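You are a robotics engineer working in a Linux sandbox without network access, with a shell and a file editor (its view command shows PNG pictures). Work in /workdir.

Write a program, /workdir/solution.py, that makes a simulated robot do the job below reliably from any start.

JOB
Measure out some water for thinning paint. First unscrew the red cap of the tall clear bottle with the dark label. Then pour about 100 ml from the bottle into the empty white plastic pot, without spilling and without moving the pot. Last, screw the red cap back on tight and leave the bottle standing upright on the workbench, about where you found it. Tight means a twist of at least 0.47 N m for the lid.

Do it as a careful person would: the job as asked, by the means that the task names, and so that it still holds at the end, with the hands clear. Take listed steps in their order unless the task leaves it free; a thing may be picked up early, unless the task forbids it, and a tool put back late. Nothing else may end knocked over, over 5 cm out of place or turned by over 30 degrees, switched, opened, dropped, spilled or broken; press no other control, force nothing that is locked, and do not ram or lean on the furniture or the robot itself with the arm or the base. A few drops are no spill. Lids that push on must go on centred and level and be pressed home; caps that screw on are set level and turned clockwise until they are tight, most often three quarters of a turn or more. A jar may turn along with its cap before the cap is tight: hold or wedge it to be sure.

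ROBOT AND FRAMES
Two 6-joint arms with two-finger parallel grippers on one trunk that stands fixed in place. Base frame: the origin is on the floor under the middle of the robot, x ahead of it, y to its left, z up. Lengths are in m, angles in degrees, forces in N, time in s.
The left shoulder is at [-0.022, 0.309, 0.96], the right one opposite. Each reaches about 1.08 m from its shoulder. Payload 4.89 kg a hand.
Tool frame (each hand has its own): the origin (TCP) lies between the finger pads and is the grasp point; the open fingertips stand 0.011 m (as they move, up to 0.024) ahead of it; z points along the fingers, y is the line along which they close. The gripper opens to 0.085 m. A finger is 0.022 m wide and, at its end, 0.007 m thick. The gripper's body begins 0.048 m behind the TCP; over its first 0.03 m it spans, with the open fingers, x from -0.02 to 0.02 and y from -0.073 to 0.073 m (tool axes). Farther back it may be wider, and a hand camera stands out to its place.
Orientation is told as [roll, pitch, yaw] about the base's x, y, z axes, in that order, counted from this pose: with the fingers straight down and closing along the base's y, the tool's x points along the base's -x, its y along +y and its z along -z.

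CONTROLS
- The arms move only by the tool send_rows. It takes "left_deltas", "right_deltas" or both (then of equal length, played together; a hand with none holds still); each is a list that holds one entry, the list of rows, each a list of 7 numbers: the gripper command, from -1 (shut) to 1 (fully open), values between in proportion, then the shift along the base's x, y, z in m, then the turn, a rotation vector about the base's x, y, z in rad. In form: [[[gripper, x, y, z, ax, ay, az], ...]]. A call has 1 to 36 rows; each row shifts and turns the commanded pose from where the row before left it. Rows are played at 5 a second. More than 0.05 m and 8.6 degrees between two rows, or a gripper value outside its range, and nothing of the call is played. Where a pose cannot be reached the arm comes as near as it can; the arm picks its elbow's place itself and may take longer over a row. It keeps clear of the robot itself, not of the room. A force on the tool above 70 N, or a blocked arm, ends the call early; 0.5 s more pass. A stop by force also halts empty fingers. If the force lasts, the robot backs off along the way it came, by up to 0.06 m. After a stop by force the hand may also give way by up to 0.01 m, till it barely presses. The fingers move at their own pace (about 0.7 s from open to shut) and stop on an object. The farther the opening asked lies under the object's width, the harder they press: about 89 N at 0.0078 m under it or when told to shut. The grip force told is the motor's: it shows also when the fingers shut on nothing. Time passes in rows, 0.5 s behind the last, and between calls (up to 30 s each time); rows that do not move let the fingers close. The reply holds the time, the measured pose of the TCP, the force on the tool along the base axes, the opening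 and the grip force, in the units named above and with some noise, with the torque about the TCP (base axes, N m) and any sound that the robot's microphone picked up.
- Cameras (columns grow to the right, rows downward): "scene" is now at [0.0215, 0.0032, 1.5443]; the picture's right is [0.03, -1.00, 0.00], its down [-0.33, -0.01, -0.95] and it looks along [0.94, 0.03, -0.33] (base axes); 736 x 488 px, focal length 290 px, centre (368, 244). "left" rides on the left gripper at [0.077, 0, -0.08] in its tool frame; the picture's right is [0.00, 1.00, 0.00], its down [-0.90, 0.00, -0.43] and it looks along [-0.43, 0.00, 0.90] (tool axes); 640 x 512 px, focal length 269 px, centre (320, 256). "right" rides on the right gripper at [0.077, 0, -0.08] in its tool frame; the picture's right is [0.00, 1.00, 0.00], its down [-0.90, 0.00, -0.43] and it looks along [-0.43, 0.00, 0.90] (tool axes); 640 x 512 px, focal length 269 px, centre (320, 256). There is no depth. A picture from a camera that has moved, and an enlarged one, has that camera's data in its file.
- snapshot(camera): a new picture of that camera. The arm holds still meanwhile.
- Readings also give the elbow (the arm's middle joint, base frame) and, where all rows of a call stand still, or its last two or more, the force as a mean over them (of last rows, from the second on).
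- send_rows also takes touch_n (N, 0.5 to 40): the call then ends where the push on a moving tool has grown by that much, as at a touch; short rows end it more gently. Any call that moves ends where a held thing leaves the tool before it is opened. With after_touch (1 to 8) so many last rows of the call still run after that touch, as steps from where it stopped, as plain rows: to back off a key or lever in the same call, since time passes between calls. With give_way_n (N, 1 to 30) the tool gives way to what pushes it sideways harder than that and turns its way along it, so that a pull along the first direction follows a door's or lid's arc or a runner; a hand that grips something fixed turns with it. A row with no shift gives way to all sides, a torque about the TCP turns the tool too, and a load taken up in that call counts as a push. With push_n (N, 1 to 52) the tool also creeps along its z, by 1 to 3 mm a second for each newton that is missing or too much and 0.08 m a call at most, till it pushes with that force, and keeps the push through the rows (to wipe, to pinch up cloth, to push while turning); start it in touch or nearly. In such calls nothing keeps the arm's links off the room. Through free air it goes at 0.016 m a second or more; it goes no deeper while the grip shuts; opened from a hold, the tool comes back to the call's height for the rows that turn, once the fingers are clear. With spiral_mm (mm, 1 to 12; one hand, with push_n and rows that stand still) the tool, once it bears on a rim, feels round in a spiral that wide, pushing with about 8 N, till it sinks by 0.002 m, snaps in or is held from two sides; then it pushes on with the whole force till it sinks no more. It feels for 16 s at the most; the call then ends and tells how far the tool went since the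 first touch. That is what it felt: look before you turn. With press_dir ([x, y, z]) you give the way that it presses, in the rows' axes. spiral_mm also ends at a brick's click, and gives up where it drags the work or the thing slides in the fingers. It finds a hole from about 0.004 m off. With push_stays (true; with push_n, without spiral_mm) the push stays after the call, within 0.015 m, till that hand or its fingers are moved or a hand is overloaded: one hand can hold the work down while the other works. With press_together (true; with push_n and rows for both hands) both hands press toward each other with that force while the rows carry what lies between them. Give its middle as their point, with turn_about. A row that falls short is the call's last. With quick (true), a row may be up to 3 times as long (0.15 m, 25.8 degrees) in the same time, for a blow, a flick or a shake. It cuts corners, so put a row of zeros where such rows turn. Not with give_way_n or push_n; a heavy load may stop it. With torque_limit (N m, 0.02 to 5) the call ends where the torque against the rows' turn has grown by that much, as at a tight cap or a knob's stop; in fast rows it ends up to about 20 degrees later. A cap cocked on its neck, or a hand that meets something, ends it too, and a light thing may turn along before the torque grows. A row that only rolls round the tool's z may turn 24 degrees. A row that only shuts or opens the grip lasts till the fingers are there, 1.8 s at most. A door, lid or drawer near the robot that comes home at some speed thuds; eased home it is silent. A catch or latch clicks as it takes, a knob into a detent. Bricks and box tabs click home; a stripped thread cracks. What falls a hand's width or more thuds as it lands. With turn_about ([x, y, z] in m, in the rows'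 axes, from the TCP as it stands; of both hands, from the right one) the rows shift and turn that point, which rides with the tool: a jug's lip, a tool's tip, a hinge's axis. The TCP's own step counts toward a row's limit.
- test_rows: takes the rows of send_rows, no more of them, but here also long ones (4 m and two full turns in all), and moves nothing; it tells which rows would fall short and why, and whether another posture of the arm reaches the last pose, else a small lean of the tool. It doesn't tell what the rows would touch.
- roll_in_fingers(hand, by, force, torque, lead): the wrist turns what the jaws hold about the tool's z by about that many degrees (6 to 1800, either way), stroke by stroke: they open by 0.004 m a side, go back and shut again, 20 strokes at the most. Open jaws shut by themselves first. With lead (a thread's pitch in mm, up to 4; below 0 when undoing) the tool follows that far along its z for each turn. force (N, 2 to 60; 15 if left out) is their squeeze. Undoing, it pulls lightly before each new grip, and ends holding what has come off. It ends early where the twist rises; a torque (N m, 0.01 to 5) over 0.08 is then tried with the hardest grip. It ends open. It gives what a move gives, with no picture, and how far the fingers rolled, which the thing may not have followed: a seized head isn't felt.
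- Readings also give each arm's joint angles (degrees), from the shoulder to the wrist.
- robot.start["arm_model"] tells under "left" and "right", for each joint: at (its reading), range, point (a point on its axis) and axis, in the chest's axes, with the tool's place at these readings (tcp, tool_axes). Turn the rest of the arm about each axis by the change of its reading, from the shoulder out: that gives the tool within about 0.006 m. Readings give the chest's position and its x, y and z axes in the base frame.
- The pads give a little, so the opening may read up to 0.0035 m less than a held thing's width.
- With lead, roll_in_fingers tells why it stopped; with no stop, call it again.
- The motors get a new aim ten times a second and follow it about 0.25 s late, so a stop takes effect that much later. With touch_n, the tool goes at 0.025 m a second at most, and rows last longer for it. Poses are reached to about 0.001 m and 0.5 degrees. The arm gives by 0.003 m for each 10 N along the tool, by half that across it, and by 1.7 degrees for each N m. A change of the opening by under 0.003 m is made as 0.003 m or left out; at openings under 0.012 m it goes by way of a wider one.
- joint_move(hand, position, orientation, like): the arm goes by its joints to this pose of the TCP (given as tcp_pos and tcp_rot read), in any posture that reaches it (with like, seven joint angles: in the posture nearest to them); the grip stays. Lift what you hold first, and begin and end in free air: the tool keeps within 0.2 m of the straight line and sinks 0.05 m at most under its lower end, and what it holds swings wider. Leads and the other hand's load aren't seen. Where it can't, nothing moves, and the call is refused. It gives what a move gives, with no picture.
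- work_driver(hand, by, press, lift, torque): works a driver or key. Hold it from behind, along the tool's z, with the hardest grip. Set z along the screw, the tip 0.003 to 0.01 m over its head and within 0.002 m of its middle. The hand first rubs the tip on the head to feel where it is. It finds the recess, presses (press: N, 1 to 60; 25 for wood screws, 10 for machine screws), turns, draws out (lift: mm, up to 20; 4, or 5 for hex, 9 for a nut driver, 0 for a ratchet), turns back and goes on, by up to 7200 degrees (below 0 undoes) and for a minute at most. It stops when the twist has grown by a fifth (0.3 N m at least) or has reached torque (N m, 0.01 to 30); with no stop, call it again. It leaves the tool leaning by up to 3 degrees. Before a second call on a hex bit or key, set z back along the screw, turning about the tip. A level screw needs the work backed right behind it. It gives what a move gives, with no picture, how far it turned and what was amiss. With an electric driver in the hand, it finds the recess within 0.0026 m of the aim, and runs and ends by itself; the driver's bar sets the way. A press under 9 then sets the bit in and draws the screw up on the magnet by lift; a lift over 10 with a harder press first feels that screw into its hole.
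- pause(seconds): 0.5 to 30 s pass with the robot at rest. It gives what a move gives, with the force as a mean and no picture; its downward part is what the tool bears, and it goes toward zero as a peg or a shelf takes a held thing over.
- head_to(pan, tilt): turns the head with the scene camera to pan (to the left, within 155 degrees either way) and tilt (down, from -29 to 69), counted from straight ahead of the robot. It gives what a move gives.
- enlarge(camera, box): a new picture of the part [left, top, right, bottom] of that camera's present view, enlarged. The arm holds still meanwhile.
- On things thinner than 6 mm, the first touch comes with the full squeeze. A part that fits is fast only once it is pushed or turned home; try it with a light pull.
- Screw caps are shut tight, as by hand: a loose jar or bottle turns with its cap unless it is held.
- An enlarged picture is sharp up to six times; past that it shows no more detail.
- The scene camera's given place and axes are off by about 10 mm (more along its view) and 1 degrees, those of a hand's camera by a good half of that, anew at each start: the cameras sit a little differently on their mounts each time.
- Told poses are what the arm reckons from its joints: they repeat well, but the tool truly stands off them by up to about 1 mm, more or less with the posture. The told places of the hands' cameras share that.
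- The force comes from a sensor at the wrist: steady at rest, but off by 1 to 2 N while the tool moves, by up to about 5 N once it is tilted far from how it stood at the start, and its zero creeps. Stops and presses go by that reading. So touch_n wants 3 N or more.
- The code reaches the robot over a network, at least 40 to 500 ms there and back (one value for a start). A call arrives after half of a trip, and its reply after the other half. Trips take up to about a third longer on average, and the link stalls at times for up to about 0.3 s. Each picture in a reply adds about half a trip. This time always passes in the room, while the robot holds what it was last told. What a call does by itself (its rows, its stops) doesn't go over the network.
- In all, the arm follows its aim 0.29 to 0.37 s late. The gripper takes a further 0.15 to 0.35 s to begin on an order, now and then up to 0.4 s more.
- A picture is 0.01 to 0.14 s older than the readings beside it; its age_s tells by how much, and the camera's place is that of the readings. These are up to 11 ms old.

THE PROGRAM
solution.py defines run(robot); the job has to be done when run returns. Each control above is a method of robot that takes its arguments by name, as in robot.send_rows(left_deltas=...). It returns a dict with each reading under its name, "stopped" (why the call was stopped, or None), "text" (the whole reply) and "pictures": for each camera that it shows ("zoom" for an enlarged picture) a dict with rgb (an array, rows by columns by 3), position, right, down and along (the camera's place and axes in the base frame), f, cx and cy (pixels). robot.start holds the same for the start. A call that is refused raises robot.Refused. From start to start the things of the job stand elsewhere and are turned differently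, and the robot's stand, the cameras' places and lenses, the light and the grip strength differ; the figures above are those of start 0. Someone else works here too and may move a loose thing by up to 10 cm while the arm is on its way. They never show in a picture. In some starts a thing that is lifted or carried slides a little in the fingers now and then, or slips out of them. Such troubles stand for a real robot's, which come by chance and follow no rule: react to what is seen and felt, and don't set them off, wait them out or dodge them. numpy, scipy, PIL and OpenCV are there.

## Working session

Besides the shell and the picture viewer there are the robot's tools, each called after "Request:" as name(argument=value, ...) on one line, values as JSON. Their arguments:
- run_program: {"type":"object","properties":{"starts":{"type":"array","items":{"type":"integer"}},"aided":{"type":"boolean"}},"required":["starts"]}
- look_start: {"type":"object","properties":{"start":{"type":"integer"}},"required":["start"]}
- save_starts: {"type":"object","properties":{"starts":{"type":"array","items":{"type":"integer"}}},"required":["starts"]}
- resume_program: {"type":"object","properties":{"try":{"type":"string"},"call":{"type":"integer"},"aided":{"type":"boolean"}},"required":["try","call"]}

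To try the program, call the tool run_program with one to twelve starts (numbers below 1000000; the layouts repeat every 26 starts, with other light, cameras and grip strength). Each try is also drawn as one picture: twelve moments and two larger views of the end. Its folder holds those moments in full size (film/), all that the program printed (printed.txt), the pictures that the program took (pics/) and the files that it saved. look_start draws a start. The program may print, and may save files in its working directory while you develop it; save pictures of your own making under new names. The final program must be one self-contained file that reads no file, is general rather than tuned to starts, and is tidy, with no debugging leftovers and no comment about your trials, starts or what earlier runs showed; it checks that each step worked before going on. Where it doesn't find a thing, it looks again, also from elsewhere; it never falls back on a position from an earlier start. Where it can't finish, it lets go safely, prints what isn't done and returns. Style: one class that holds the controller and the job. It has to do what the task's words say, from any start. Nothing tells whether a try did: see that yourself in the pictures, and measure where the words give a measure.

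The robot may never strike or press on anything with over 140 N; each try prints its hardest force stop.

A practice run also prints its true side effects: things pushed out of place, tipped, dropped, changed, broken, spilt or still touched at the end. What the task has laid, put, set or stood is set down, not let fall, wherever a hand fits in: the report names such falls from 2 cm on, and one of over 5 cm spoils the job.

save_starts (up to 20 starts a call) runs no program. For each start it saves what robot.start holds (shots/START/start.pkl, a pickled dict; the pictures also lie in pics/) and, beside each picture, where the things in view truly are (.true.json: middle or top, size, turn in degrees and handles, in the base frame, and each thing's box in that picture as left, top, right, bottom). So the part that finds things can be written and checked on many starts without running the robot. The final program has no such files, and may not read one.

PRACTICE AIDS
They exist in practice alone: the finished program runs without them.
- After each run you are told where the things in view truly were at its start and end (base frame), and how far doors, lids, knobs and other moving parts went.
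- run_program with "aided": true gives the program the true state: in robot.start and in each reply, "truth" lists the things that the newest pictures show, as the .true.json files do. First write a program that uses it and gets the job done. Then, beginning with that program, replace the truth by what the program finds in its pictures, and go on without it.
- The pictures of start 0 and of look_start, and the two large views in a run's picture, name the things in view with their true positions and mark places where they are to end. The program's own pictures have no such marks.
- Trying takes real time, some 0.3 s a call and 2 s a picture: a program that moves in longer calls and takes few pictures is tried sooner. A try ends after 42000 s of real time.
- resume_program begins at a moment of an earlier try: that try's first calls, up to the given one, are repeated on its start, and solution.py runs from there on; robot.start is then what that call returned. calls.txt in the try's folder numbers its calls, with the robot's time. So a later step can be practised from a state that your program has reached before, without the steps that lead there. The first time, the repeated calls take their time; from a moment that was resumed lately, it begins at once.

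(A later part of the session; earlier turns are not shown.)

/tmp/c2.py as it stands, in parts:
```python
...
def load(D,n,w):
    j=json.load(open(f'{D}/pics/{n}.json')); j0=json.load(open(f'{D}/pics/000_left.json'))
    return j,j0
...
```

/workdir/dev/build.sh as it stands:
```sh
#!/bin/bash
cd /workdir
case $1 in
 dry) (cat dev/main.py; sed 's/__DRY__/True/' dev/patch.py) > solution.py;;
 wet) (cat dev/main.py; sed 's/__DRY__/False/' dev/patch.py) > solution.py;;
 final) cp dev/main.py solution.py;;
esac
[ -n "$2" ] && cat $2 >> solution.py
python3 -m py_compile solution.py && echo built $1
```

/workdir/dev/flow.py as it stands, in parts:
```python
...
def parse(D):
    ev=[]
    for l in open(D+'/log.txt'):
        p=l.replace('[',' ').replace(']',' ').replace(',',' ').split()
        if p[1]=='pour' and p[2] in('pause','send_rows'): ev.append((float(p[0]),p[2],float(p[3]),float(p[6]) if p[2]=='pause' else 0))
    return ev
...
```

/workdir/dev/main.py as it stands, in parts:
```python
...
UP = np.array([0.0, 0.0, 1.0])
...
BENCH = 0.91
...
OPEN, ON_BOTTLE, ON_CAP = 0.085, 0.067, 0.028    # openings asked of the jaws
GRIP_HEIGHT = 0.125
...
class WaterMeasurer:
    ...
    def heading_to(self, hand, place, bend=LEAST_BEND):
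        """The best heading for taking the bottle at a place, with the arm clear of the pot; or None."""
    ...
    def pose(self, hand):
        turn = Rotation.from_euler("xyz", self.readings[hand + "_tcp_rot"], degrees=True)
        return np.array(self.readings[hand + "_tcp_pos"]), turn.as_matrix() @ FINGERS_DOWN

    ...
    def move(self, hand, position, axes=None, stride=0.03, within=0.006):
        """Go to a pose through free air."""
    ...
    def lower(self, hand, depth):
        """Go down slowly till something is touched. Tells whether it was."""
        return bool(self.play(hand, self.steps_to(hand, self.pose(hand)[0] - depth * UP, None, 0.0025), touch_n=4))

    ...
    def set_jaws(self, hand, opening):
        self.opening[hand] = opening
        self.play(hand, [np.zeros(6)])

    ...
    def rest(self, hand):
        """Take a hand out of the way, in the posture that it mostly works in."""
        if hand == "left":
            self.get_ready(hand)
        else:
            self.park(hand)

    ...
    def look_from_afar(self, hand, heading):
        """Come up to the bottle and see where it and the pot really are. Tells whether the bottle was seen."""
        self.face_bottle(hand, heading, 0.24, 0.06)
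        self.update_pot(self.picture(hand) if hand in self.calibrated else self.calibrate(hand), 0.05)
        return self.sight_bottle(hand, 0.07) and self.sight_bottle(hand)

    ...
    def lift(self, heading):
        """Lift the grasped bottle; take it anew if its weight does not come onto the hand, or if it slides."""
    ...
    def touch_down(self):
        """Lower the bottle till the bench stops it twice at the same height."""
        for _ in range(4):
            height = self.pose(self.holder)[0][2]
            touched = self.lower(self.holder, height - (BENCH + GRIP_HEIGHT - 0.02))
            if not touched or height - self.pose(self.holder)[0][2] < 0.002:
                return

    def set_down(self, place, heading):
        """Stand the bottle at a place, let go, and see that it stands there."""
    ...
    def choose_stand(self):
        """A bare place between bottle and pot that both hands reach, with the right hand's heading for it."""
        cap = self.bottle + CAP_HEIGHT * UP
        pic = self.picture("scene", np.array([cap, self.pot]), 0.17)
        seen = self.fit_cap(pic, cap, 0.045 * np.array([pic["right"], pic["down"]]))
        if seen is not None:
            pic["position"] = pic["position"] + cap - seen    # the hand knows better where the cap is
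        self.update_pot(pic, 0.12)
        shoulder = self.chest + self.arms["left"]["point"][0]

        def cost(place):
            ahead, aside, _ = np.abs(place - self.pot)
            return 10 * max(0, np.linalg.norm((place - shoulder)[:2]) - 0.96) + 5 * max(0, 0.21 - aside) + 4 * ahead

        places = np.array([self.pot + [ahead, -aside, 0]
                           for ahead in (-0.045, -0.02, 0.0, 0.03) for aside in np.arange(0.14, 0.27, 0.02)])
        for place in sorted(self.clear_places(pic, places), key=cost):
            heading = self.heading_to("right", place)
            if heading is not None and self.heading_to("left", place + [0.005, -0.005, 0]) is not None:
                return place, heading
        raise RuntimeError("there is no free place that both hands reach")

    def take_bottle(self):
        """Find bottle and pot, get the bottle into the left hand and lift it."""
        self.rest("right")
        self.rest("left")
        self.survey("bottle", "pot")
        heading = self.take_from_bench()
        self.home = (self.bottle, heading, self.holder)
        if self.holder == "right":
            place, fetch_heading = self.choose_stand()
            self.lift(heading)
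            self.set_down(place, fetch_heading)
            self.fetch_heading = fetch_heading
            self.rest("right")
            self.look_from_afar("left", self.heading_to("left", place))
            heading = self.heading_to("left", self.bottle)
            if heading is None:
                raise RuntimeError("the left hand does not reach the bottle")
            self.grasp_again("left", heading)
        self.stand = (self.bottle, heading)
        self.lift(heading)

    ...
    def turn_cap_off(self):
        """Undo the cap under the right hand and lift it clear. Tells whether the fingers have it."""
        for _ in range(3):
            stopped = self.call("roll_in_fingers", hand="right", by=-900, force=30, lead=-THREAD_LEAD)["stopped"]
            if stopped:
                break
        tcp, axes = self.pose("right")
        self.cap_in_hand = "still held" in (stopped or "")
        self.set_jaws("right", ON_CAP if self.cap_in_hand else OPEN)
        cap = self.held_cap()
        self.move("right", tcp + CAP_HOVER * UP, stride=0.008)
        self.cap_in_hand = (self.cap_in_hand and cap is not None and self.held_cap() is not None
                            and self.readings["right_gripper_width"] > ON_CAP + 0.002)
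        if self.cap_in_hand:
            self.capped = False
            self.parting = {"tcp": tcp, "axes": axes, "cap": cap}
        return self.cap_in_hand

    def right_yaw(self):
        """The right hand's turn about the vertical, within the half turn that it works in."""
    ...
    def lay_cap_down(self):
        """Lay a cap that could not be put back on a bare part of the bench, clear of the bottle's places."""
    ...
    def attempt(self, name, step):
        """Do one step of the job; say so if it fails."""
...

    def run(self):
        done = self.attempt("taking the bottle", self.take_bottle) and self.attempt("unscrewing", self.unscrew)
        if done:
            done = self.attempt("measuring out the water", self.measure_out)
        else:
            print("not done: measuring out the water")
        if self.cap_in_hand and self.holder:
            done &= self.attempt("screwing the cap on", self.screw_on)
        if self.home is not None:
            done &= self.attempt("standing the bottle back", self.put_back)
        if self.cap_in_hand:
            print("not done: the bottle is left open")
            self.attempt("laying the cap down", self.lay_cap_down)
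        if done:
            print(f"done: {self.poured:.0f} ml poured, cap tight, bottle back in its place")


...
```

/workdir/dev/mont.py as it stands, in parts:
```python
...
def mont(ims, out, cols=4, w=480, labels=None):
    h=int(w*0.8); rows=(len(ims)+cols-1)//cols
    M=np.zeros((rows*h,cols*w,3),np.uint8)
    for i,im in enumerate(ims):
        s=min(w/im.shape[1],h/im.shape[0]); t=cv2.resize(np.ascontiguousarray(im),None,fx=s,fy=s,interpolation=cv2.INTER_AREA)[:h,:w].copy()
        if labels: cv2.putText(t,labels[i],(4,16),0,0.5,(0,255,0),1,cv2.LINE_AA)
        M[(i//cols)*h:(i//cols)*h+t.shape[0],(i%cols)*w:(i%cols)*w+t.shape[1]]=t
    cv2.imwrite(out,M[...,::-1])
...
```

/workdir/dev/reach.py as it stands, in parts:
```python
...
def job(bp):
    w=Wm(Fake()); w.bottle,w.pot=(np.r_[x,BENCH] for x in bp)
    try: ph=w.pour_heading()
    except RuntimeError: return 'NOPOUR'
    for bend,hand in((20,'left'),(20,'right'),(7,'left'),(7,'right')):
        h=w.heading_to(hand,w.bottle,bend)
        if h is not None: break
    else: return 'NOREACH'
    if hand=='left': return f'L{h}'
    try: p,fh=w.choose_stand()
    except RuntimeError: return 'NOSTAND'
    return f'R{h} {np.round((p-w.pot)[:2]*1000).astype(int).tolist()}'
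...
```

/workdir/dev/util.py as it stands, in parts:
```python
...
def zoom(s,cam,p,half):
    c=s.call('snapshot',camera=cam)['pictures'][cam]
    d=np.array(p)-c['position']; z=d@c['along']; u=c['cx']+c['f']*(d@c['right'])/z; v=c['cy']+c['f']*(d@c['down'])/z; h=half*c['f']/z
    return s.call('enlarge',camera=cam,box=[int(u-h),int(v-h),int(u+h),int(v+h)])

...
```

```bash
cd /workdir && cp dev/main.py dev/main_v13.py && python3 - <<'E'
s=open('dev/main.py').read()
def rep(a,b):
    global s
    assert s.count(a)==1,(a,s.count(a)); s=s.replace(a,b)
rep('''        """Lower the bottle till the bench stops it twice at the same height."""
        for _ in range(4):
            height = self.pose(self.holder)[0][2]
            touched = self.lower(self.holder, height - (BENCH + GRIP_HEIGHT - 0.02))
            if not touched or height - self.pose(self.holder)[0][2] < 0.002:
                return
''','''        """Lower the bottle till the bench stops it twice at the same height. Tells whether it touched."""
        for _ in range(4):
            height = self.pose(self.holder)[0][2]
            touched = self.lower(self.holder, height - (BENCH + GRIP_HEIGHT - 0.02))
            if not touched or height - self.pose(self.holder)[0][2] < 0.002:
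                break
        return touched
''')
rep('''        """A bare place between bottle and pot that both hands reach, with the right hand's heading for it."""''',
    '''        """A bare place between bottle and pot that both hands reach, with the left and right heading for it."""''')
rep('''            heading = self.heading_to("right", place)
            if heading is not None and self.heading_to("left", place + [0.005, -0.005, 0]) is not None:
                return place, heading
''','''            left, right = self.heading_to("left", place + [0.005, -0.005, 0]), self.heading_to("right", place)
            if left is not None and right is not None:
                return place, left, right
''')
rep('''            place, fetch_heading = self.choose_stand()
            self.lift(heading)
            self.set_down(place, fetch_heading)
            self.fetch_heading = fetch_heading
            self.rest("right")
            self.look_from_afar("left", self.heading_to("left", place))
''','''            place, left, right = self.choose_stand()
            self.lift(heading)
            self.set_down(place, right)
            self.fetch_heading = right
            self.rest("right")
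            self.look_from_afar("left", left)
''')
rep('''    def run(self):
''','''    def let_go(self):
        """Empty the hands after a failure, as far as there is bench to put things on."""
        hand = self.holder
        if hand and self.pose(hand)[1][2, 0] > 0.99 and self.touch_down():
            self.holder = None
            self.set_jaws(hand, OPEN)
            tcp, axes = self.pose(hand)
            self.move(hand, tcp - 0.11 * axes[:, 2] + 0.025 * UP)
            self.rest(hand)
        self.lay_cap_down()

    def run(self):
''')
rep('''        if self.cap_in_hand:
            print("not done: the bottle is left open")
            self.attempt("laying the cap down", self.lay_cap_down)
        if done:
            print(f"done: {self.poured:.0f} ml poured, cap tight, bottle back in its place")
''','''        if not self.capped:
            print("not done: the bottle is left open")
        if done:
            print(f"done: {self.poured:.0f} ml poured, cap tight, bottle back in its place")
        else:
            self.attempt("letting go", self.let_go)
''')
open('dev/main.py','w').write(s)
E
sed -i 's/try: p,fh=w.choose_stand()/try: p,_,fh=w.choose_stand()/' dev/reach.py
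python3 - <<'E'
import ast,re
src=open('/workdir/dev/main.py').read()
t=ast.parse(src)
names=[n.name for n in ast.walk(t) if isinstance(n,ast.FunctionDef)]
consts=set(re.findall(r'\b[A-Z][A-Z_]{2,}\b',''.join(l for l in src.splitlines(True)[:52] if '=' in l)))
print('unused',[n for n in list(names)+list(consts) if len(re.findall(r'\b'+n+r'\b',src))<2])
print('long',[i+1 for i,l in enumerate(src.splitlines()) if len(l)>120])
E
dev/build.sh final
```

```text
unused ['__init__']
long []
built final
```

Request:
run_program(starts=[16,17,18,19,20])

```text
start 16: the program ran to its end; ended at 229 s after 122 calls; force stops 0; side effects: none; picture: runs/018_start16/film.png
truly, at the start (base frame, m): deionised water bottle middle [0.768, -0.294, 1.031], turned 53.0 degrees; mixing pot middle [0.855, 0.021, 0.953], turned -87.0 degrees; lid middle [0.768, -0.294, 1.145], turned 53.0 degrees
truly, at the end (base frame, m): deionised water bottle middle [0.767, -0.293, 1.031], turned 48.0 degrees; mixing pot middle [0.855, 0.021, 0.953], turned -87.0 degrees; lid middle [0.767, -0.293, 1.146], turned 136.0 degrees
truly, parts that move: fixings drawer slides from 0 (shut) to 340 (open) mm: 0 at the start, 0 to 0 on the way, 0 at the end; driver trigger slides from 0 (shut) to 8 (open) mm: -0 at the start, -0 to -0 on the way, -0 at the end; driver chuck turns from 0 (shut) to 360 (open) degrees: -0 at the start, -0 to -0 on the way, -0 at the end; sander switch slides from 0 (shut) to 14 (open) mm: -0 at the start, -0 to -0 on the way, -0 at the end; abrasives drawer slides from 0 (shut) to 340 (open) mm: 0 at the start, 0 to 0 on the way, 0 at the end
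done: 100 ml poured, cap tight, bottle back in its place

start 17: the program ran to its end; ended at 269 s after 135 calls; force stops 0; side effects: none; picture: runs/018_start17/film.png
truly, at the start (base frame, m): deionised water bottle middle [0.704, -0.274, 1.031], turned -5.0 degrees; mixing pot middle [0.735, 0.068, 0.953], turned 2.0 degrees; lid middle [0.704, -0.274, 1.145], turned -5.0 degrees
truly, at the end (base frame, m): deionised water bottle middle [0.706, -0.274, 1.031], turned -3.0 degrees; mixing pot middle [0.735, 0.068, 0.953], turned 2.0 degrees; lid middle [0.706, -0.274, 1.146], turned 85.0 degrees
truly, parts that move: fixings drawer slides from 0 (shut) to 340 (open) mm: 0 at the start, 0 to 0 on the way, 0 at the end; driver trigger slides from 0 (shut) to 8 (open) mm: -0 at the start, -0 to -0 on the way, -0 at the end; driver chuck turns from 0 (shut) to 360 (open) degrees: -0 at the start, -0 to -0 on the way, -0 at the end; abrasives drawer slides from 0 (shut) to 340 (open) mm: 0 at the start, 0 to 0 on the way, 0 at the end
done: 103 ml poured, cap tight, bottle back in its place

start 18: the program ran to its end; ended at 243 s after 117 calls; force stops 0; side effects: none; picture: runs/018_start18/film.png
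truly, at the start (base frame, m): deionised water bottle middle [0.898, -0.13, 1.031], turned 66.0 degrees; mixing pot middle [0.899, 0.175, 0.953], turned -26.0 degrees
truly, at the end (base frame, m): deionised water bottle middle [0.9, -0.128, 1.031], turned 62.0 degrees; mixing pot middle [0.899, 0.175, 0.953], turned -26.0 degrees; lid middle [0.9, -0.128, 1.146], turned 152.0 degrees
truly, parts that move: fixings drawer slides from 0 (shut) to 340 (open) mm: 0 at the start, 0 to 0 on the way, 0 at the end; driver trigger slides from 0 (shut) to 8 (open) mm: -0 at the start, -0 to -0 on the way, -0 at the end; driver chuck turns from 0 (shut) to 360 (open) degrees: -0 at the start, -0 to -0 on the way, -0 at the end; abrasives drawer slides from 0 (shut) to 340 (open) mm: 0 at the start, 0 to 0 on the way, 0 at the end
done: 94 ml poured, cap tight, bottle back in its place

start 19: the program ran to its end; ended at 265 s after 121 calls; force stops 0; side effects: none; picture: runs/018_start19/film.png
truly, at the start (base frame, m): deionised water bottle middle [0.881, -0.05, 1.031], turned 40.0 degrees; mixing pot middle [0.837, 0.297, 0.953], turned 60.0 degrees
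truly, at the end (base frame, m): deionised water bottle middle [0.881, -0.05, 1.031], turned 55.0 degrees; mixing pot middle [0.837, 0.297, 0.953], turned 60.0 degrees
truly, parts that move: fixings drawer slides from 0 (shut) to 340 (open) mm: 0 at the start, 0 to 0 on the way, 0 at the end; driver trigger slides from 0 (shut) to 8 (open) mm: -0 at the start, -0 to -0 on the way, -0 at the end; driver chuck turns from 0 (shut) to 360 (open) degrees: -0 at the start, -0 to -0 on the way, -0 at the end; abrasives drawer slides from 0 (shut) to 340 (open) mm: 0 at the start, 0 to 0 on the way, 0 at the end
done: 96 ml poured, cap tight, bottle back in its place

start 20: the program ran to its end; ended at 249 s after 130 calls; force stops 0; side effects: none; picture: runs/018_start20/film.png
truly, at the start (base frame, m): deionised water bottle middle [0.73, -0.344, 1.031], turned -8.0 degrees; mixing pot middle [0.788, 0.162, 0.953], turned 159.0 degrees; lid middle [0.73, -0.344, 1.145], turned -8.0 degrees
truly, at the end (base frame, m): deionised water bottle middle [0.731, -0.345, 1.031], turned 4.0 degrees; mixing pot middle [0.788, 0.162, 0.953], turned 159.0 degrees; lid middle [0.731, -0.345, 1.145], turned 92.0 degrees
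truly, parts that move: tools drawer slides from 0 (shut) to 340 (open) mm: 0 at the start, 0 to 0 on the way, 0 at the end; first screw slides from 0 (shut) to 18 (open) mm: 0 at the start, 0 to 0 on the way, 0 at the end; second screw slides from 0 (shut) to 18 (open) mm: 0 at the start, 0 to 0 on the way, 0 at the end; fixings drawer slides from 0 (shut) to 340 (open) mm: 0 at the start, 0 to 0 on the way, 0 at the end; abrasives drawer slides from 0 (shut) to 340 (open) mm: 0 at the start, 0 to 0 on the way, 0 at the end; sander switch slides from 0 (shut) to 14 (open) mm: -0 at the start, -0 to -0 on the way, -0 at the end
done: 100 ml poured, cap tight, bottle back in its place
```

View /workdir/runs/018_start19/film.png

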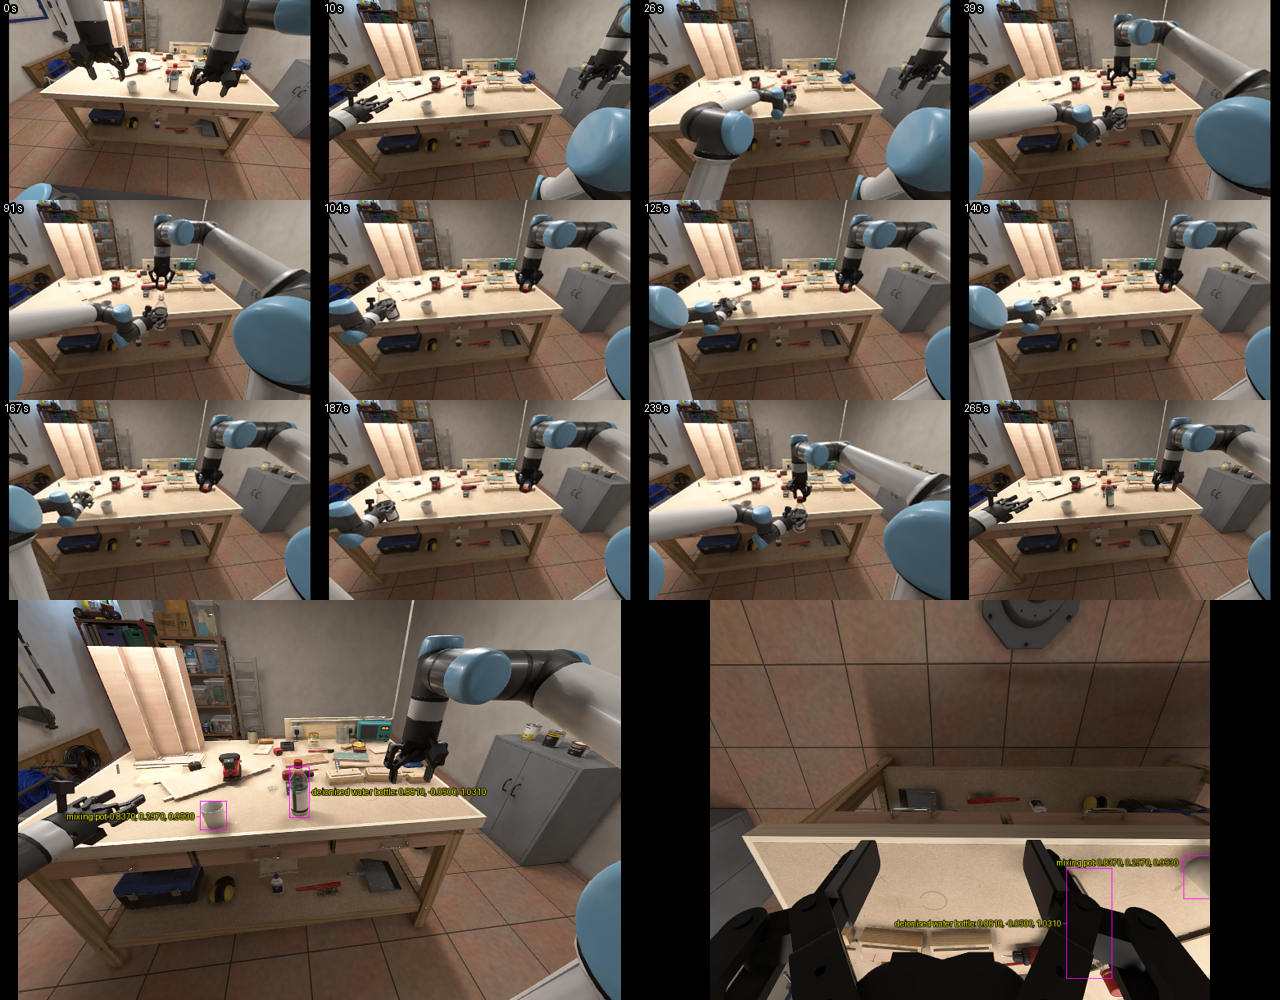

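```bash
cd /workdir; ls dev; grep -n roll_in runs/018_start*/calls.txt; ls runs/018_start19/pics | grep png | tr '\n' ' '; grep -h "roll_in_fingers" runs/016_start2/log.txt | cut -c1-400
```

```text
base.py
build.sh
e1.py
e2.py
e3.py
e4.py
e5.py
e6.py
e7.py
flow.py
gain.py
gain2.py
gain3.py
gain4.py
geo.py
ids.py
kin.py
lab.pkl
lab.py
lev.py
main.py
main_v12.py
main_v13.py
mont.py
off.py
patch.py
potpics.pkl
potpics.py
pt.py
reach.py
res6.py
sur.py
t1.py
t14.py
t2.py
toy.py
util.py
vis.py
runs/018_start16/calls.txt:33:33 76.7 s roll_in_fingers
runs/018_start16/calls.txt:110:110 206.6 s roll_in_fingers
runs/018_start17/calls.txt:33:33 81.5 s roll_in_fingers
runs/018_start17/calls.txt:123:123 245.6 s roll_in_fingers
runs/018_start18/calls.txt:33:33 87.0 s roll_in_fingers
runs/018_start18/calls.txt:105:105 217.1 s roll_in_fingers
runs/018_start19/calls.txt:31:31 85.5 s roll_in_fingers
runs/018_start19/calls.txt:109:109 238.9 s roll_in_fingers
runs/018_start20/calls.txt:46:46 99.9 s roll_in_fingers
runs/018_start20/calls.txt:118:118 225.1 s roll_in_fingers
000_left.png 000_right.png 000_scene.png 006_scene.png 007_zoom.png 009_left.png 010_zoom.png 012_zoom.png 014_zoom.png 023_left.png 026_left.png 028_right.png 029_zoom.png 032_zoom.png 035_left.png 041_zoom.png 044_zoom.png 045_zoom.png 047_zoom.png 052_zoom.png 054_zoom.png 055_left.png 056_zoom.png 060_zoom.png 092_zoom.png 096_zoom.png 097_left.png 098_zoom.png 102_zoom.png 111_zoom.png 114_left.png 116_left.png 120_zoom.png 122_zoom.png 123_zoom.png 124_left.png 130_zoom.png 138_left.png 145_zoom.png  114.8     roll_in_fingers ['fingers rolled: -351.0', 'strokes: 4', 'stopped: it has come off its thread and is still held'] R [ 571.  -100.8 1208.5] L [ 570.2 -100.4 1075.5]
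 216.5     roll_in_fingers ['fingers rolled: 246.0', 'strokes: 3', 'stopped: the twist at the wrist rose to the torque asked for'] R [ 571.4 -101.4 1200.3] L [ 569.   -99.5 1074.5]
```

```bash
cd /workdir && cat > solution.py <<'E'
import numpy as np
def run(robot):
    def rows(g, deg, n=1, **k):
        r = robot.send_rows(right_deltas=[[[g,0,0,0,0,0,float(np.radians(deg))]]*n + [[g,0,0,0,0,0,0]]*2], **k)
        L = [t for t in r.get('truth', []) if t['name'] in ('lid', 'deionised water bottle')]
        print(deg*n, 'yaw', r['right_tcp_rot'][2], 'Tz', r['right_ft_torque'][2], 'left Tz', r['left_ft_torque'][2], 'w', r['right_gripper_width'], [(t['name'][:3], t['yaw'], t['centre'][2]) for t in L], r['stopped'])
        return r
    rows(0.2, 0)
    rows(-1, 0); rows(-1, 0)
    for _ in range(9):
        r = rows(-1, -2)
        if abs(r['right_ft_torque'][2]) > 0.95: break
    rows(0.2, 0); rows(0.2, 0); rows(-1, 0); rows(-1, 0)
    for _ in range(10): rows(-1, 2)
    rows(-1, 5, 4)
E
grep -n "" runs/018_start16/calls.txt | sed -n 108,112p
```

```text
108:108 168.6 s enlarge
109:109 187.8 s send_rows
110:110 206.6 s roll_in_fingers
111:111 208.1 s send_rows
112:112 209.6 s send_rows
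```

Request:
resume_program(try="018_start16", call=110, aided=true)

```text
start 16: the program ran to its end; ended at 237 s after 22 calls; force stops 0; side effects: spirit is still touched; spirit/cap is still touched; picture: runs/019_start16/film.png
truly, at the start (base frame, m): deionised water bottle middle [0.768, -0.294, 1.031], turned 53.0 degrees; mixing pot middle [0.855, 0.021, 0.953], turned -87.0 degrees; lid middle [0.768, -0.294, 1.145], turned 53.0 degrees
truly, at the end (base frame, m): deionised water bottle middle [0.569, -0.101, 1.07], turned 37.0 degrees; mixing pot middle [0.855, 0.021, 0.953], turned -87.0 degrees; lid middle [0.569, -0.101, 1.184], turned 163.0 degrees
truly, parts that move: fixings drawer slides from 0 (shut) to 340 (open) mm: 0 at the start, 0 to 0 on the way, 0 at the end; driver trigger slides from 0 (shut) to 8 (open) mm: -0 at the start, -0 to -0 on the way, -0 at the end; driver chuck turns from 0 (shut) to 360 (open) degrees: -0 at the start, -0 to -0 on the way, -0 at the end; sander switch slides from 0 (shut) to 14 (open) mm: -0 at the start, -0 to -0 on the way, -0 at the end; abrasives drawer slides from 0 (shut) to 340 (open) mm: 0 at the start, 0 to 0 on the way, 0 at the end
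0 yaw -40.1 Tz 0.0 left Tz 0.38 w 0.0513 [('dei', 39.0, 1.07), ('lid', 126.0, 1.184)] None
0 yaw -40.2 Tz -0.01 left Tz 0.41 w 0.0343 [('dei', 39.0, 1.07), ('lid', 126.0, 1.184)] None
0 yaw -40.2 Tz -0.01 left Tz 0.39 w 0.0343 [('dei', 39.0, 1.07), ('lid', 126.0, 1.184)] None
-2 yaw -41.1 Tz 0.63 left Tz -0.23 w 0.0343 [('dei', 38.0, 1.07), ('lid', 125.0, 1.185)] None
-2 yaw -42.8 Tz 0.88 left Tz -0.51 w 0.0343 [('dei', 38.0, 1.071), ('lid', 124.0, 1.185)] None
-2 yaw -44.7 Tz 0.95 left Tz -0.56 w 0.0343 [('dei', 38.0, 1.071), ('lid', 122.0, 1.185)] None
-2 yaw -46.0 Tz 1.4 left Tz -0.95 w 0.0343 [('dei', 37.0, 1.071), ('lid', 120.0, 1.185)] None
0 yaw -48.5 Tz 0.01 left Tz 0.44 w 0.0513 [('dei', 38.0, 1.07), ('lid', 123.0, 1.184)] None
0 yaw -48.5 Tz 0.0 left Tz 0.41 w 0.0513 [('dei', 38.0, 1.07), ('lid', 123.0, 1.184)] None
0 yaw -48.7 Tz -0.1 left Tz 0.6 w 0.0343 [('dei', 38.0, 1.07), ('lid', 123.0, 1.184)] None
0 yaw -48.7 Tz -0.06 left Tz 0.57 w 0.0343 [('dei', 38.0, 1.07), ('lid', 123.0, 1.184)] None
2 yaw -47.6 Tz -0.81 left Tz 1.22 w 0.0343 [('dei', 39.0, 1.07), ('lid', 124.0, 1.184)] None
2 yaw -46.1 Tz -0.85 left Tz 1.21 w 0.0343 [('dei', 38.0, 1.07), ('lid', 125.0, 1.184)] None
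2 yaw -44.0 Tz -0.85 left Tz 1.21 w 0.0343 [('dei', 39.0, 1.07), ('lid', 127.0, 1.184)] None
2 yaw -41.8 Tz -0.84 left Tz 1.22 w 0.0343 [('dei', 39.0, 1.07), ('lid', 129.0, 1.184)] None
2 yaw -39.6 Tz -0.76 left Tz 1.18 w 0.0343 [('dei', 38.0, 1.07), ('lid', 131.0, 1.184)] None
2 yaw -37.7 Tz -0.71 left Tz 1.11 w 0.0343 [('dei', 38.0, 1.07), ('lid', 133.0, 1.184)] None
2 yaw -35.5 Tz -0.62 left Tz 1.0 w 0.0343 [('dei', 38.0, 1.07), ('lid', 136.0, 1.184)] None
2 yaw -33.4 Tz -0.52 left Tz 0.98 w 0.0343 [('dei', 38.0, 1.07), ('lid', 138.0, 1.184)] None
2 yaw -31.2 Tz -0.43 left Tz 0.92 w 0.0343 [('dei', 38.0, 1.07), ('lid', 140.0, 1.184)] None
2 yaw -29.2 Tz -0.37 left Tz 0.79 w 0.0343 [('dei', 38.0, 1.07), ('lid', 142.0, 1.184)] None
20 yaw -8.4 Tz -0.03 left Tz 0.49 w 0.0343 [('dei', 37.0, 1.07), ('lid', 163.0, 1.184)] None
```

```bash
cd /workdir && dev/build.sh final && cmp solution.py dev/main.py
```

```text
built final
```

Request:
run_program(starts=[21,22,23,24,25])

```text
start 21: the program ran to its end; ended at 243 s after 120 calls; force stops 0; side effects: none; picture: runs/020_start21/film.png
truly, at the start (base frame, m): deionised water bottle middle [0.956, 0.001, 1.031], turned -140.0 degrees; mixing pot middle [0.855, 0.148, 0.953], turned -22.0 degrees
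truly, at the end (base frame, m): deionised water bottle middle [0.953, 0.002, 1.031], turned -146.0 degrees; mixing pot middle [0.855, 0.148, 0.953], turned -22.0 degrees
truly, parts that move: fixings drawer slides from 0 (shut) to 340 (open) mm: 0 at the start, 0 to 0 on the way, 0 at the end; driver trigger slides from 0 (shut) to 8 (open) mm: -0 at the start, -0 to -0 on the way, -0 at the end; driver chuck turns from 0 (shut) to 360 (open) degrees: -0 at the start, -0 to -0 on the way, -0 at the end; sander switch slides from 0 (shut) to 14 (open) mm: -0 at the start, -0 to -0 on the way, -0 at the end; first screw slides from 0 (shut) to 18 (open) mm: 0 at the start, 0 to 0 on the way, 0 at the end; abrasives drawer slides from 0 (shut) to 340 (open) mm: 0 at the start, 0 to 0 on the way, 0 at the end
done: 104 ml poured, cap tight, bottle back in its place

start 22: the program ran to its end; ended at 235 s after 121 calls; force stops 0; side effects: none; picture: runs/020_start22/film.png
truly, at the start (base frame, m): deionised water bottle middle [0.766, 0.011, 1.031], turned 76.0 degrees; mixing pot middle [0.842, 0.172, 0.953], turned -54.0 degrees; lid middle [0.766, 0.011, 1.145], turned 76.0 degrees
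truly, at the end (base frame, m): deionised water bottle middle [0.762, 0.013, 1.031], turned 84.0 degrees; mixing pot middle [0.842, 0.172, 0.953], turned -54.0 degrees; lid middle [0.762, 0.013, 1.145], turned 163.0 degrees
truly, parts that move: fixings drawer slides from 0 (shut) to 340 (open) mm: 0 at the start, 0 to 0 on the way, 0 at the end; driver trigger slides from 0 (shut) to 8 (open) mm: -0 at the start, -0 to -0 on the way, -0 at the end; driver chuck turns from 0 (shut) to 360 (open) degrees: -0 at the start, -0 to -0 on the way, -0 at the end; abrasives drawer slides from 0 (shut) to 340 (open) mm: 0 at the start, 0 to 0 on the way, 0 at the end
done: 102 ml poured, cap tight, bottle back in its place

start 23: the program ran to its end; ended at 389 s after 174 calls; force stops 0; side effects: none; picture: runs/020_start23/film.png
truly, at the start (base frame, m): deionised water bottle middle [0.989, -0.133, 1.031], turned 146.0 degrees; mixing pot middle [0.911, 0.144, 0.953], turned -46.0 degrees
truly, at the end (base frame, m): deionised water bottle middle [0.991, -0.131, 1.031], turned 135.0 degrees; mixing pot middle [0.911, 0.144, 0.953], turned -46.0 degrees
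truly, parts that move: fixings drawer slides from 0 (shut) to 340 (open) mm: 0 at the start, 0 to 0 on the way, 0 at the end; driver chuck turns from 0 (shut) to 360 (open) degrees: -0 at the start, -0 to -0 on the way, -0 at the end; sander switch slides from 0 (shut) to 14 (open) mm: -0 at the start, -0 to -0 on the way, -0 at the end; first screw slides from 0 (shut) to 18 (open) mm: 0 at the start, 0 to 0 on the way, 0 at the end; driver trigger slides from 0 (shut) to 8 (open) mm: -0 at the start, -0 to -0 on the way, -0 at the end; abrasives drawer slides from 0 (shut) to 340 (open) mm: 0 at the start, 0 to 0 on the way, 0 at the end
done: 99 ml poured, cap tight, bottle back in its place

start 24: the program ran to its end; ended at 371 s after 214 calls; force stops 0; side effects: none; picture: runs/020_start24/film.png
truly, at the start (base frame, m): deionised water bottle middle [0.894, -0.443, 1.031], turned 4.0 degrees; mixing pot middle [0.882, 0.027, 0.953], turned 40.0 degrees; lid middle [0.894, -0.443, 1.145], turned 4.0 degrees
truly, at the end (base frame, m): deionised water bottle middle [0.896, -0.444, 1.031], turned 0.0 degrees; mixing pot middle [0.882, 0.027, 0.953], turned 40.0 degrees
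truly, parts that move: tools drawer slides from 0 (shut) to 340 (open) mm: 0 at the start, 0 to 0 on the way, 0 at the end; driver trigger slides from 0 (shut) to 8 (open) mm: -0 at the start, -0 to -0 on the way, -0 at the end; driver chuck turns from 0 (shut) to 360 (open) degrees: -0 at the start, -0 to -0 on the way, -0 at the end; first screw slides from 0 (shut) to 18 (open) mm: 0 at the start, 0 to 0 on the way, 0 at the end; second screw slides from 0 (shut) to 18 (open) mm: 0 at the start, 0 to 0 on the way, 0 at the end; fixings drawer slides from 0 (shut) to 340 (open) mm: 0 at the start, 0 to 0 on the way, 0 at the end; abrasives drawer slides from 0 (shut) to 340 (open) mm: 0 at the start, 0 to 0 on the way, 0 at the end
done: 95 ml poured, cap tight, bottle back in its place

start 25: the program ran to its end; ended at 282 s after 137 calls; force stops 0; side effects: none; picture: runs/020_start25/film.png
truly, at the start (base frame, m): deionised water bottle middle [0.91, 0.001, 1.031], turned 133.0 degrees; mixing pot middle [0.89, 0.139, 0.953], turned 177.0 degrees
truly, at the end (base frame, m): deionised water bottle middle [0.909, 0.0, 1.031], turned 125.0 degrees; mixing pot middle [0.89, 0.139, 0.953], turned 177.0 degrees
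truly, parts that move: fixings drawer slides from 0 (shut) to 340 (open) mm: 0 at the start, 0 to 0 on the way, 0 at the end; driver trigger slides from 0 (shut) to 8 (open) mm: -0 at the start, -0 to -0 on the way, -0 at the end; driver chuck turns from 0 (shut) to 360 (open) degrees: -0 at the start, -0 to -0 on the way, -0 at the end; abrasives drawer slides from 0 (shut) to 340 (open) mm: 0 at the start, 0 to 0 on the way, 0 at the end; sander switch slides from 0 (shut) to 14 (open) mm: -0 at the start, -0 to -0 on the way, -0 at the end
done: 99 ml poured, cap tight, bottle back in its place
```

```bash
cd /workdir && ls runs/020_start23/film | tr '\n' ' '; echo; for n in 23 24; do echo $n; awk '{printf "%s:%s ", int($2), substr($4,1,4)}' runs/020_start$n/calls.txt | sed 's/:send/s/g; s/:paus/P/g; s/:snap/C/g; s/:enla/Z/g; s/:roll/-ROLL/g; s/:join/J/g; s/:head/H/g'; echo; done; cat dev/mont.py
```

```text
00_0s.png 01_17s.png 02_37s.png 03_57s.png 04_75s.png 05_94s.png 06_153s.png 07_179s.png 08_212s.png 09_251s.png 10_333s.png 11_389s.png 
23
2J 4J 8J 9H 10C 10Z 13J 16J 19s 20C 21Z 21Z 24s 24Z 26s 28s 30s 31Z 33P 35s 36P 37C 37C 40s 44s 46s 47s 49s 50Z 53s 57J 60s 60C 61Z 62Z 64s 65Z 67s 69s 71s 73P 75s 76P 77C 81s 81C 85s 86C 86Z 90s 90Z 94s 94C 96s 98s 99s 134-ROLL 136s 136Z 139s 139Z 140Z 144s 144Z 147s 152s 153Z 153C 154Z 157s 160s 160Z 164s 166P 167P 169P 170P 172P 173P 175s 176P 178P 179P 180P 182P 183P 185s 186P 188P 189P 191P 192P 194P 195s 196P 198P 199P 201P 202P 204P 205s 207s 209P 211s 214s 214Z 217s 219s 219Z 220C 220Z 223s 226s 226Z 231s 233P 234s 236P 239s 241s 242Z 244s 245C 250s 251C 253s 255s 256Z 259s 260Z 261Z 261C 263s 265s 266s 269s 270Z 314-ROLL 316s 318s 320s 323s 323C 327s 332s 334s 335s 337s 338Z 342s 344J 347J 350s 350C 351Z 352Z 354s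 355Z 357s 359s 361s 363P 365s 366P 367C 367C 370s 375s 377s 378s 380s 381Z 384s 388J 
24
1J 3J 7J 8H 8C 8Z 10J 14J 16s 16C 16Z 17Z 19s 19Z 20s 22s 24s 25Z 26P 29s 30P 30C 33s 34s 36s 37s 39s 39Z 40s 42s 44s 45P 47s 49P 49C 49C 53s 57s 59s 60s 62s 62Z 65s 68J 71s 72C 72Z 73Z 75s 75Z 76s 78s 80s 82P 83s 84P 85C 88s 88C 92s 92C 93Z 96s 96Z 99s 99C 100s 102s 103s 137-ROLL 139s 139Z 141s 141Z 142Z 145s 145Z 148s 152s 152Z 152C 153Z 155s 158s 158Z 161s 163s 163Z 164C 164Z 166s 169s 169Z 172s 174s 174Z 174C 175Z 177s 180s 180Z 184s 185P 186P 187P 189P 190P 191P 192s 193P 195P 196P 197P 198P 199P 200s 202P 203P 204P 205P 206P 208P 209s 210P 211P 212P 213P 214P 216P 217s 218P 219P 220P 221P 223P 224P 225s 227s 228P 231s 233s 233Z 236s 236C 236C 238s 242s 244s 247s 248s 250s 251s 251C 253s 253C 254s 256s 259s 260P 262s 263P 263C 266s 267C 268s 271s 271Z 274s 274Z 274Z 275C 277s 278s 279s 281s 281Z 289s 307-ROLL 309s 311s 312s 314s 315C 318s 323s 324s 325s 327s 327Z 331s 333J 336J 338s 338C 339Z 339Z 341s 341Z 343s 345s 347s 348P 350s 351P 351C 352C 355s 360s 361s 362s 364s 364Z 367s 370J 
import sys, pickle, glob, cv2, numpy as np, os
def mont(ims, out, cols=4, w=480, labels=None):
    h=int(w*0.8); rows=(len(ims)+cols-1)//cols
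    M=np.zeros((rows*h,cols*w,3),np.uint8)
    for i,im in enumerate(ims):
        s=min(w/im.shape[1],h/im.shape[0]); t=cv2.resize(np.ascontiguousarray(im),None,fx=s,fy=s,interpolation=cv2.INTER_AREA)[:h,:w].copy()
        if labels: cv2.putText(t,labels[i],(4,16),0,0.5,(0,255,0),1,cv2.LINE_AA)
        M[(i//cols)*h:(i//cols)*h+t.shape[0],(i%cols)*w:(i%cols)*w+t.shape[1]]=t
    cv2.imwrite(out,M[...,::-1])
if __name__=='__main__':
    fs=[f for a in sys.argv[3:] for f in sorted(glob.glob(a))]
    ims=[pickle.load(open(f,'rb'))['cam']['rgb'] if f.endswith('pkl') else cv2.imread(f)[...,::-1] for f in fs]
    mont(ims,'/tmp/m.png',int(sys.argv[1]),int(sys.argv[2]),[f.split('/')[-2][4:]+' '+os.path.basename(f)[:-4] for f in fs])
```

View /workdir/runs/020_start24/film.png

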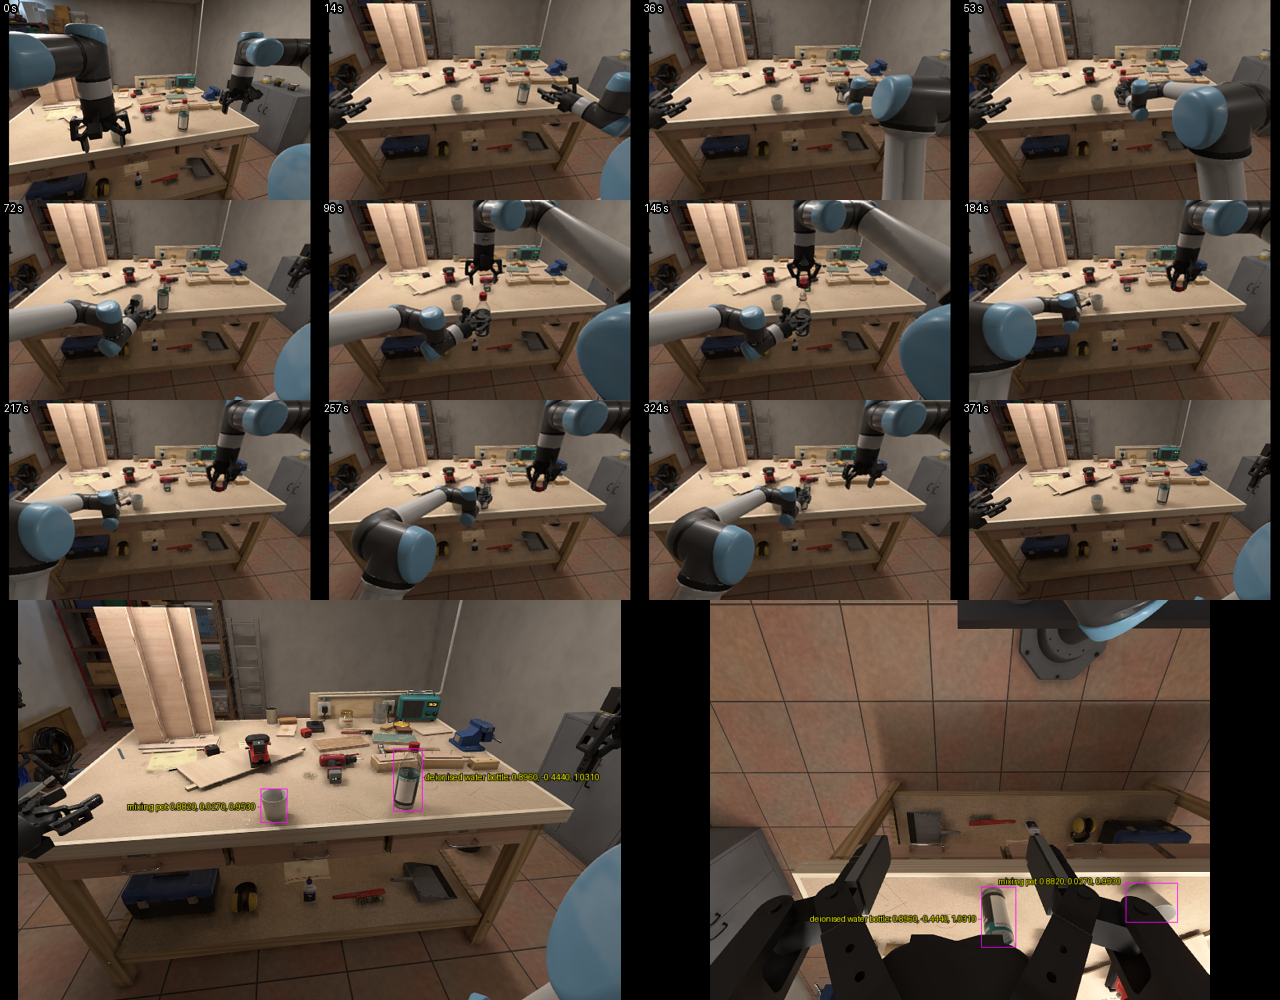

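View /workdir/runs/020_start23/film.png

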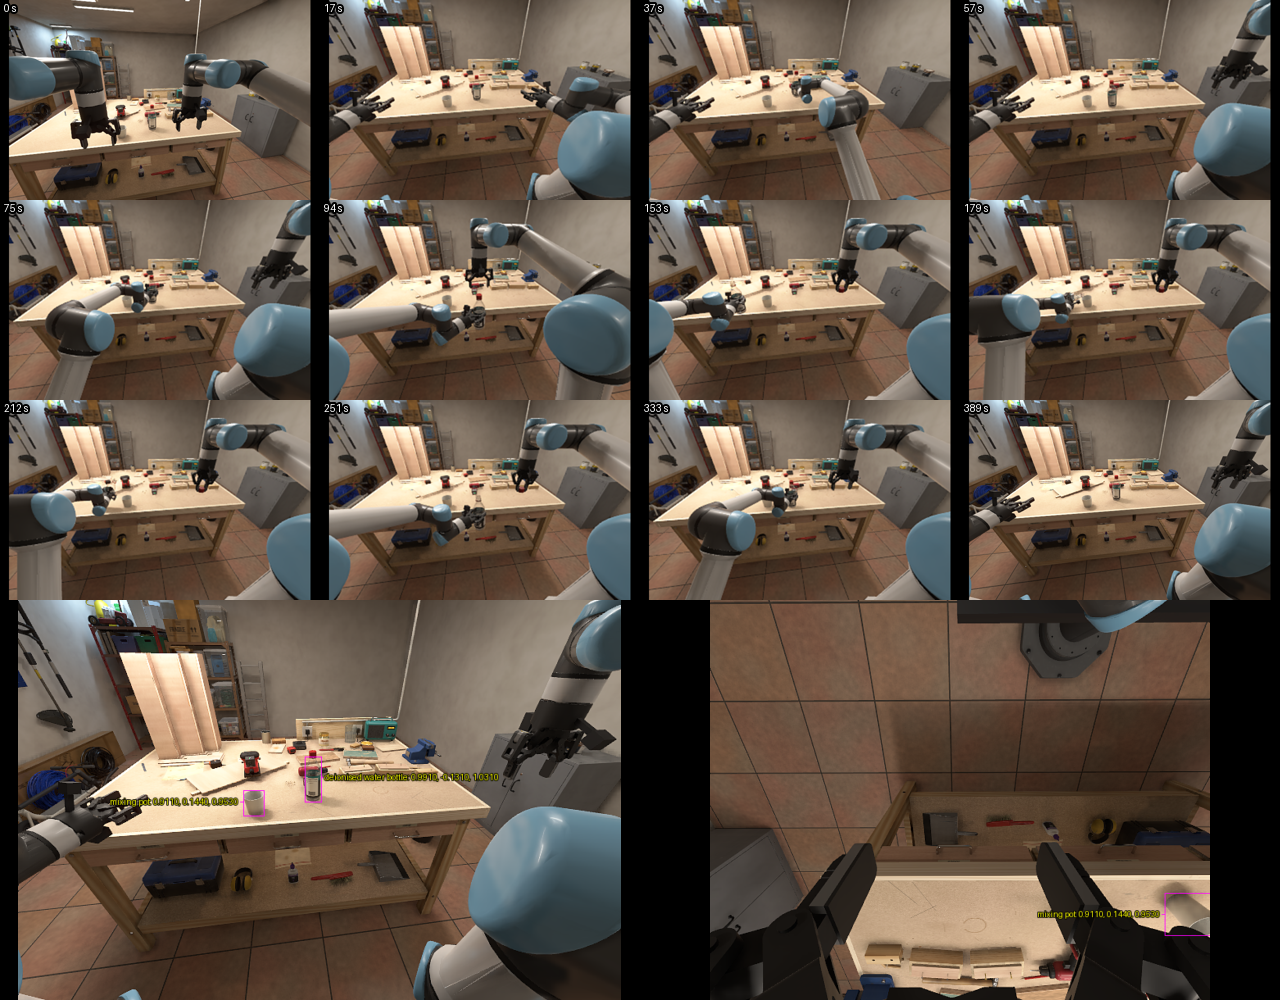

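```bash
cd /workdir && python3 - <<'E'
import glob,json,os,sys,cv2,numpy as np
sys.path.insert(0,'dev'); from mont import mont
ims=[];lab=[]
for d in sorted(glob.glob('runs/018_*')+glob.glob('runs/020_*')):
    c=[]
    for f in sorted(glob.glob(d+'/pics/*zoom.json')):
        j=json.load(open(f)); r=np.array(j['right']); p=j['position']
        if abs(r[2])>0.3 and p[2]<1.25: c.append(f)
    f=c[-1][:-5]+'.png'; ims.append(cv2.imread(f)[...,::-1]); lab.append(d[-7:]+' looks:%d'%len(c))
mont(ims,'/tmp/m.png',5,330,lab)
d='runs/020_start24'
ims=[];lab=[]
for f in sorted(glob.glob(d+'/pics/*zoom.json')):
    j=json.load(open(f))
    if j['position'][2]>1.45: ims.append(cv2.imread(f[:-5]+'.png')[...,::-1]); lab.append(os.path.basename(f)[:3])
mont(ims,'/tmp/m2.png',4,360,lab)
E
```

```text
(no output)
```

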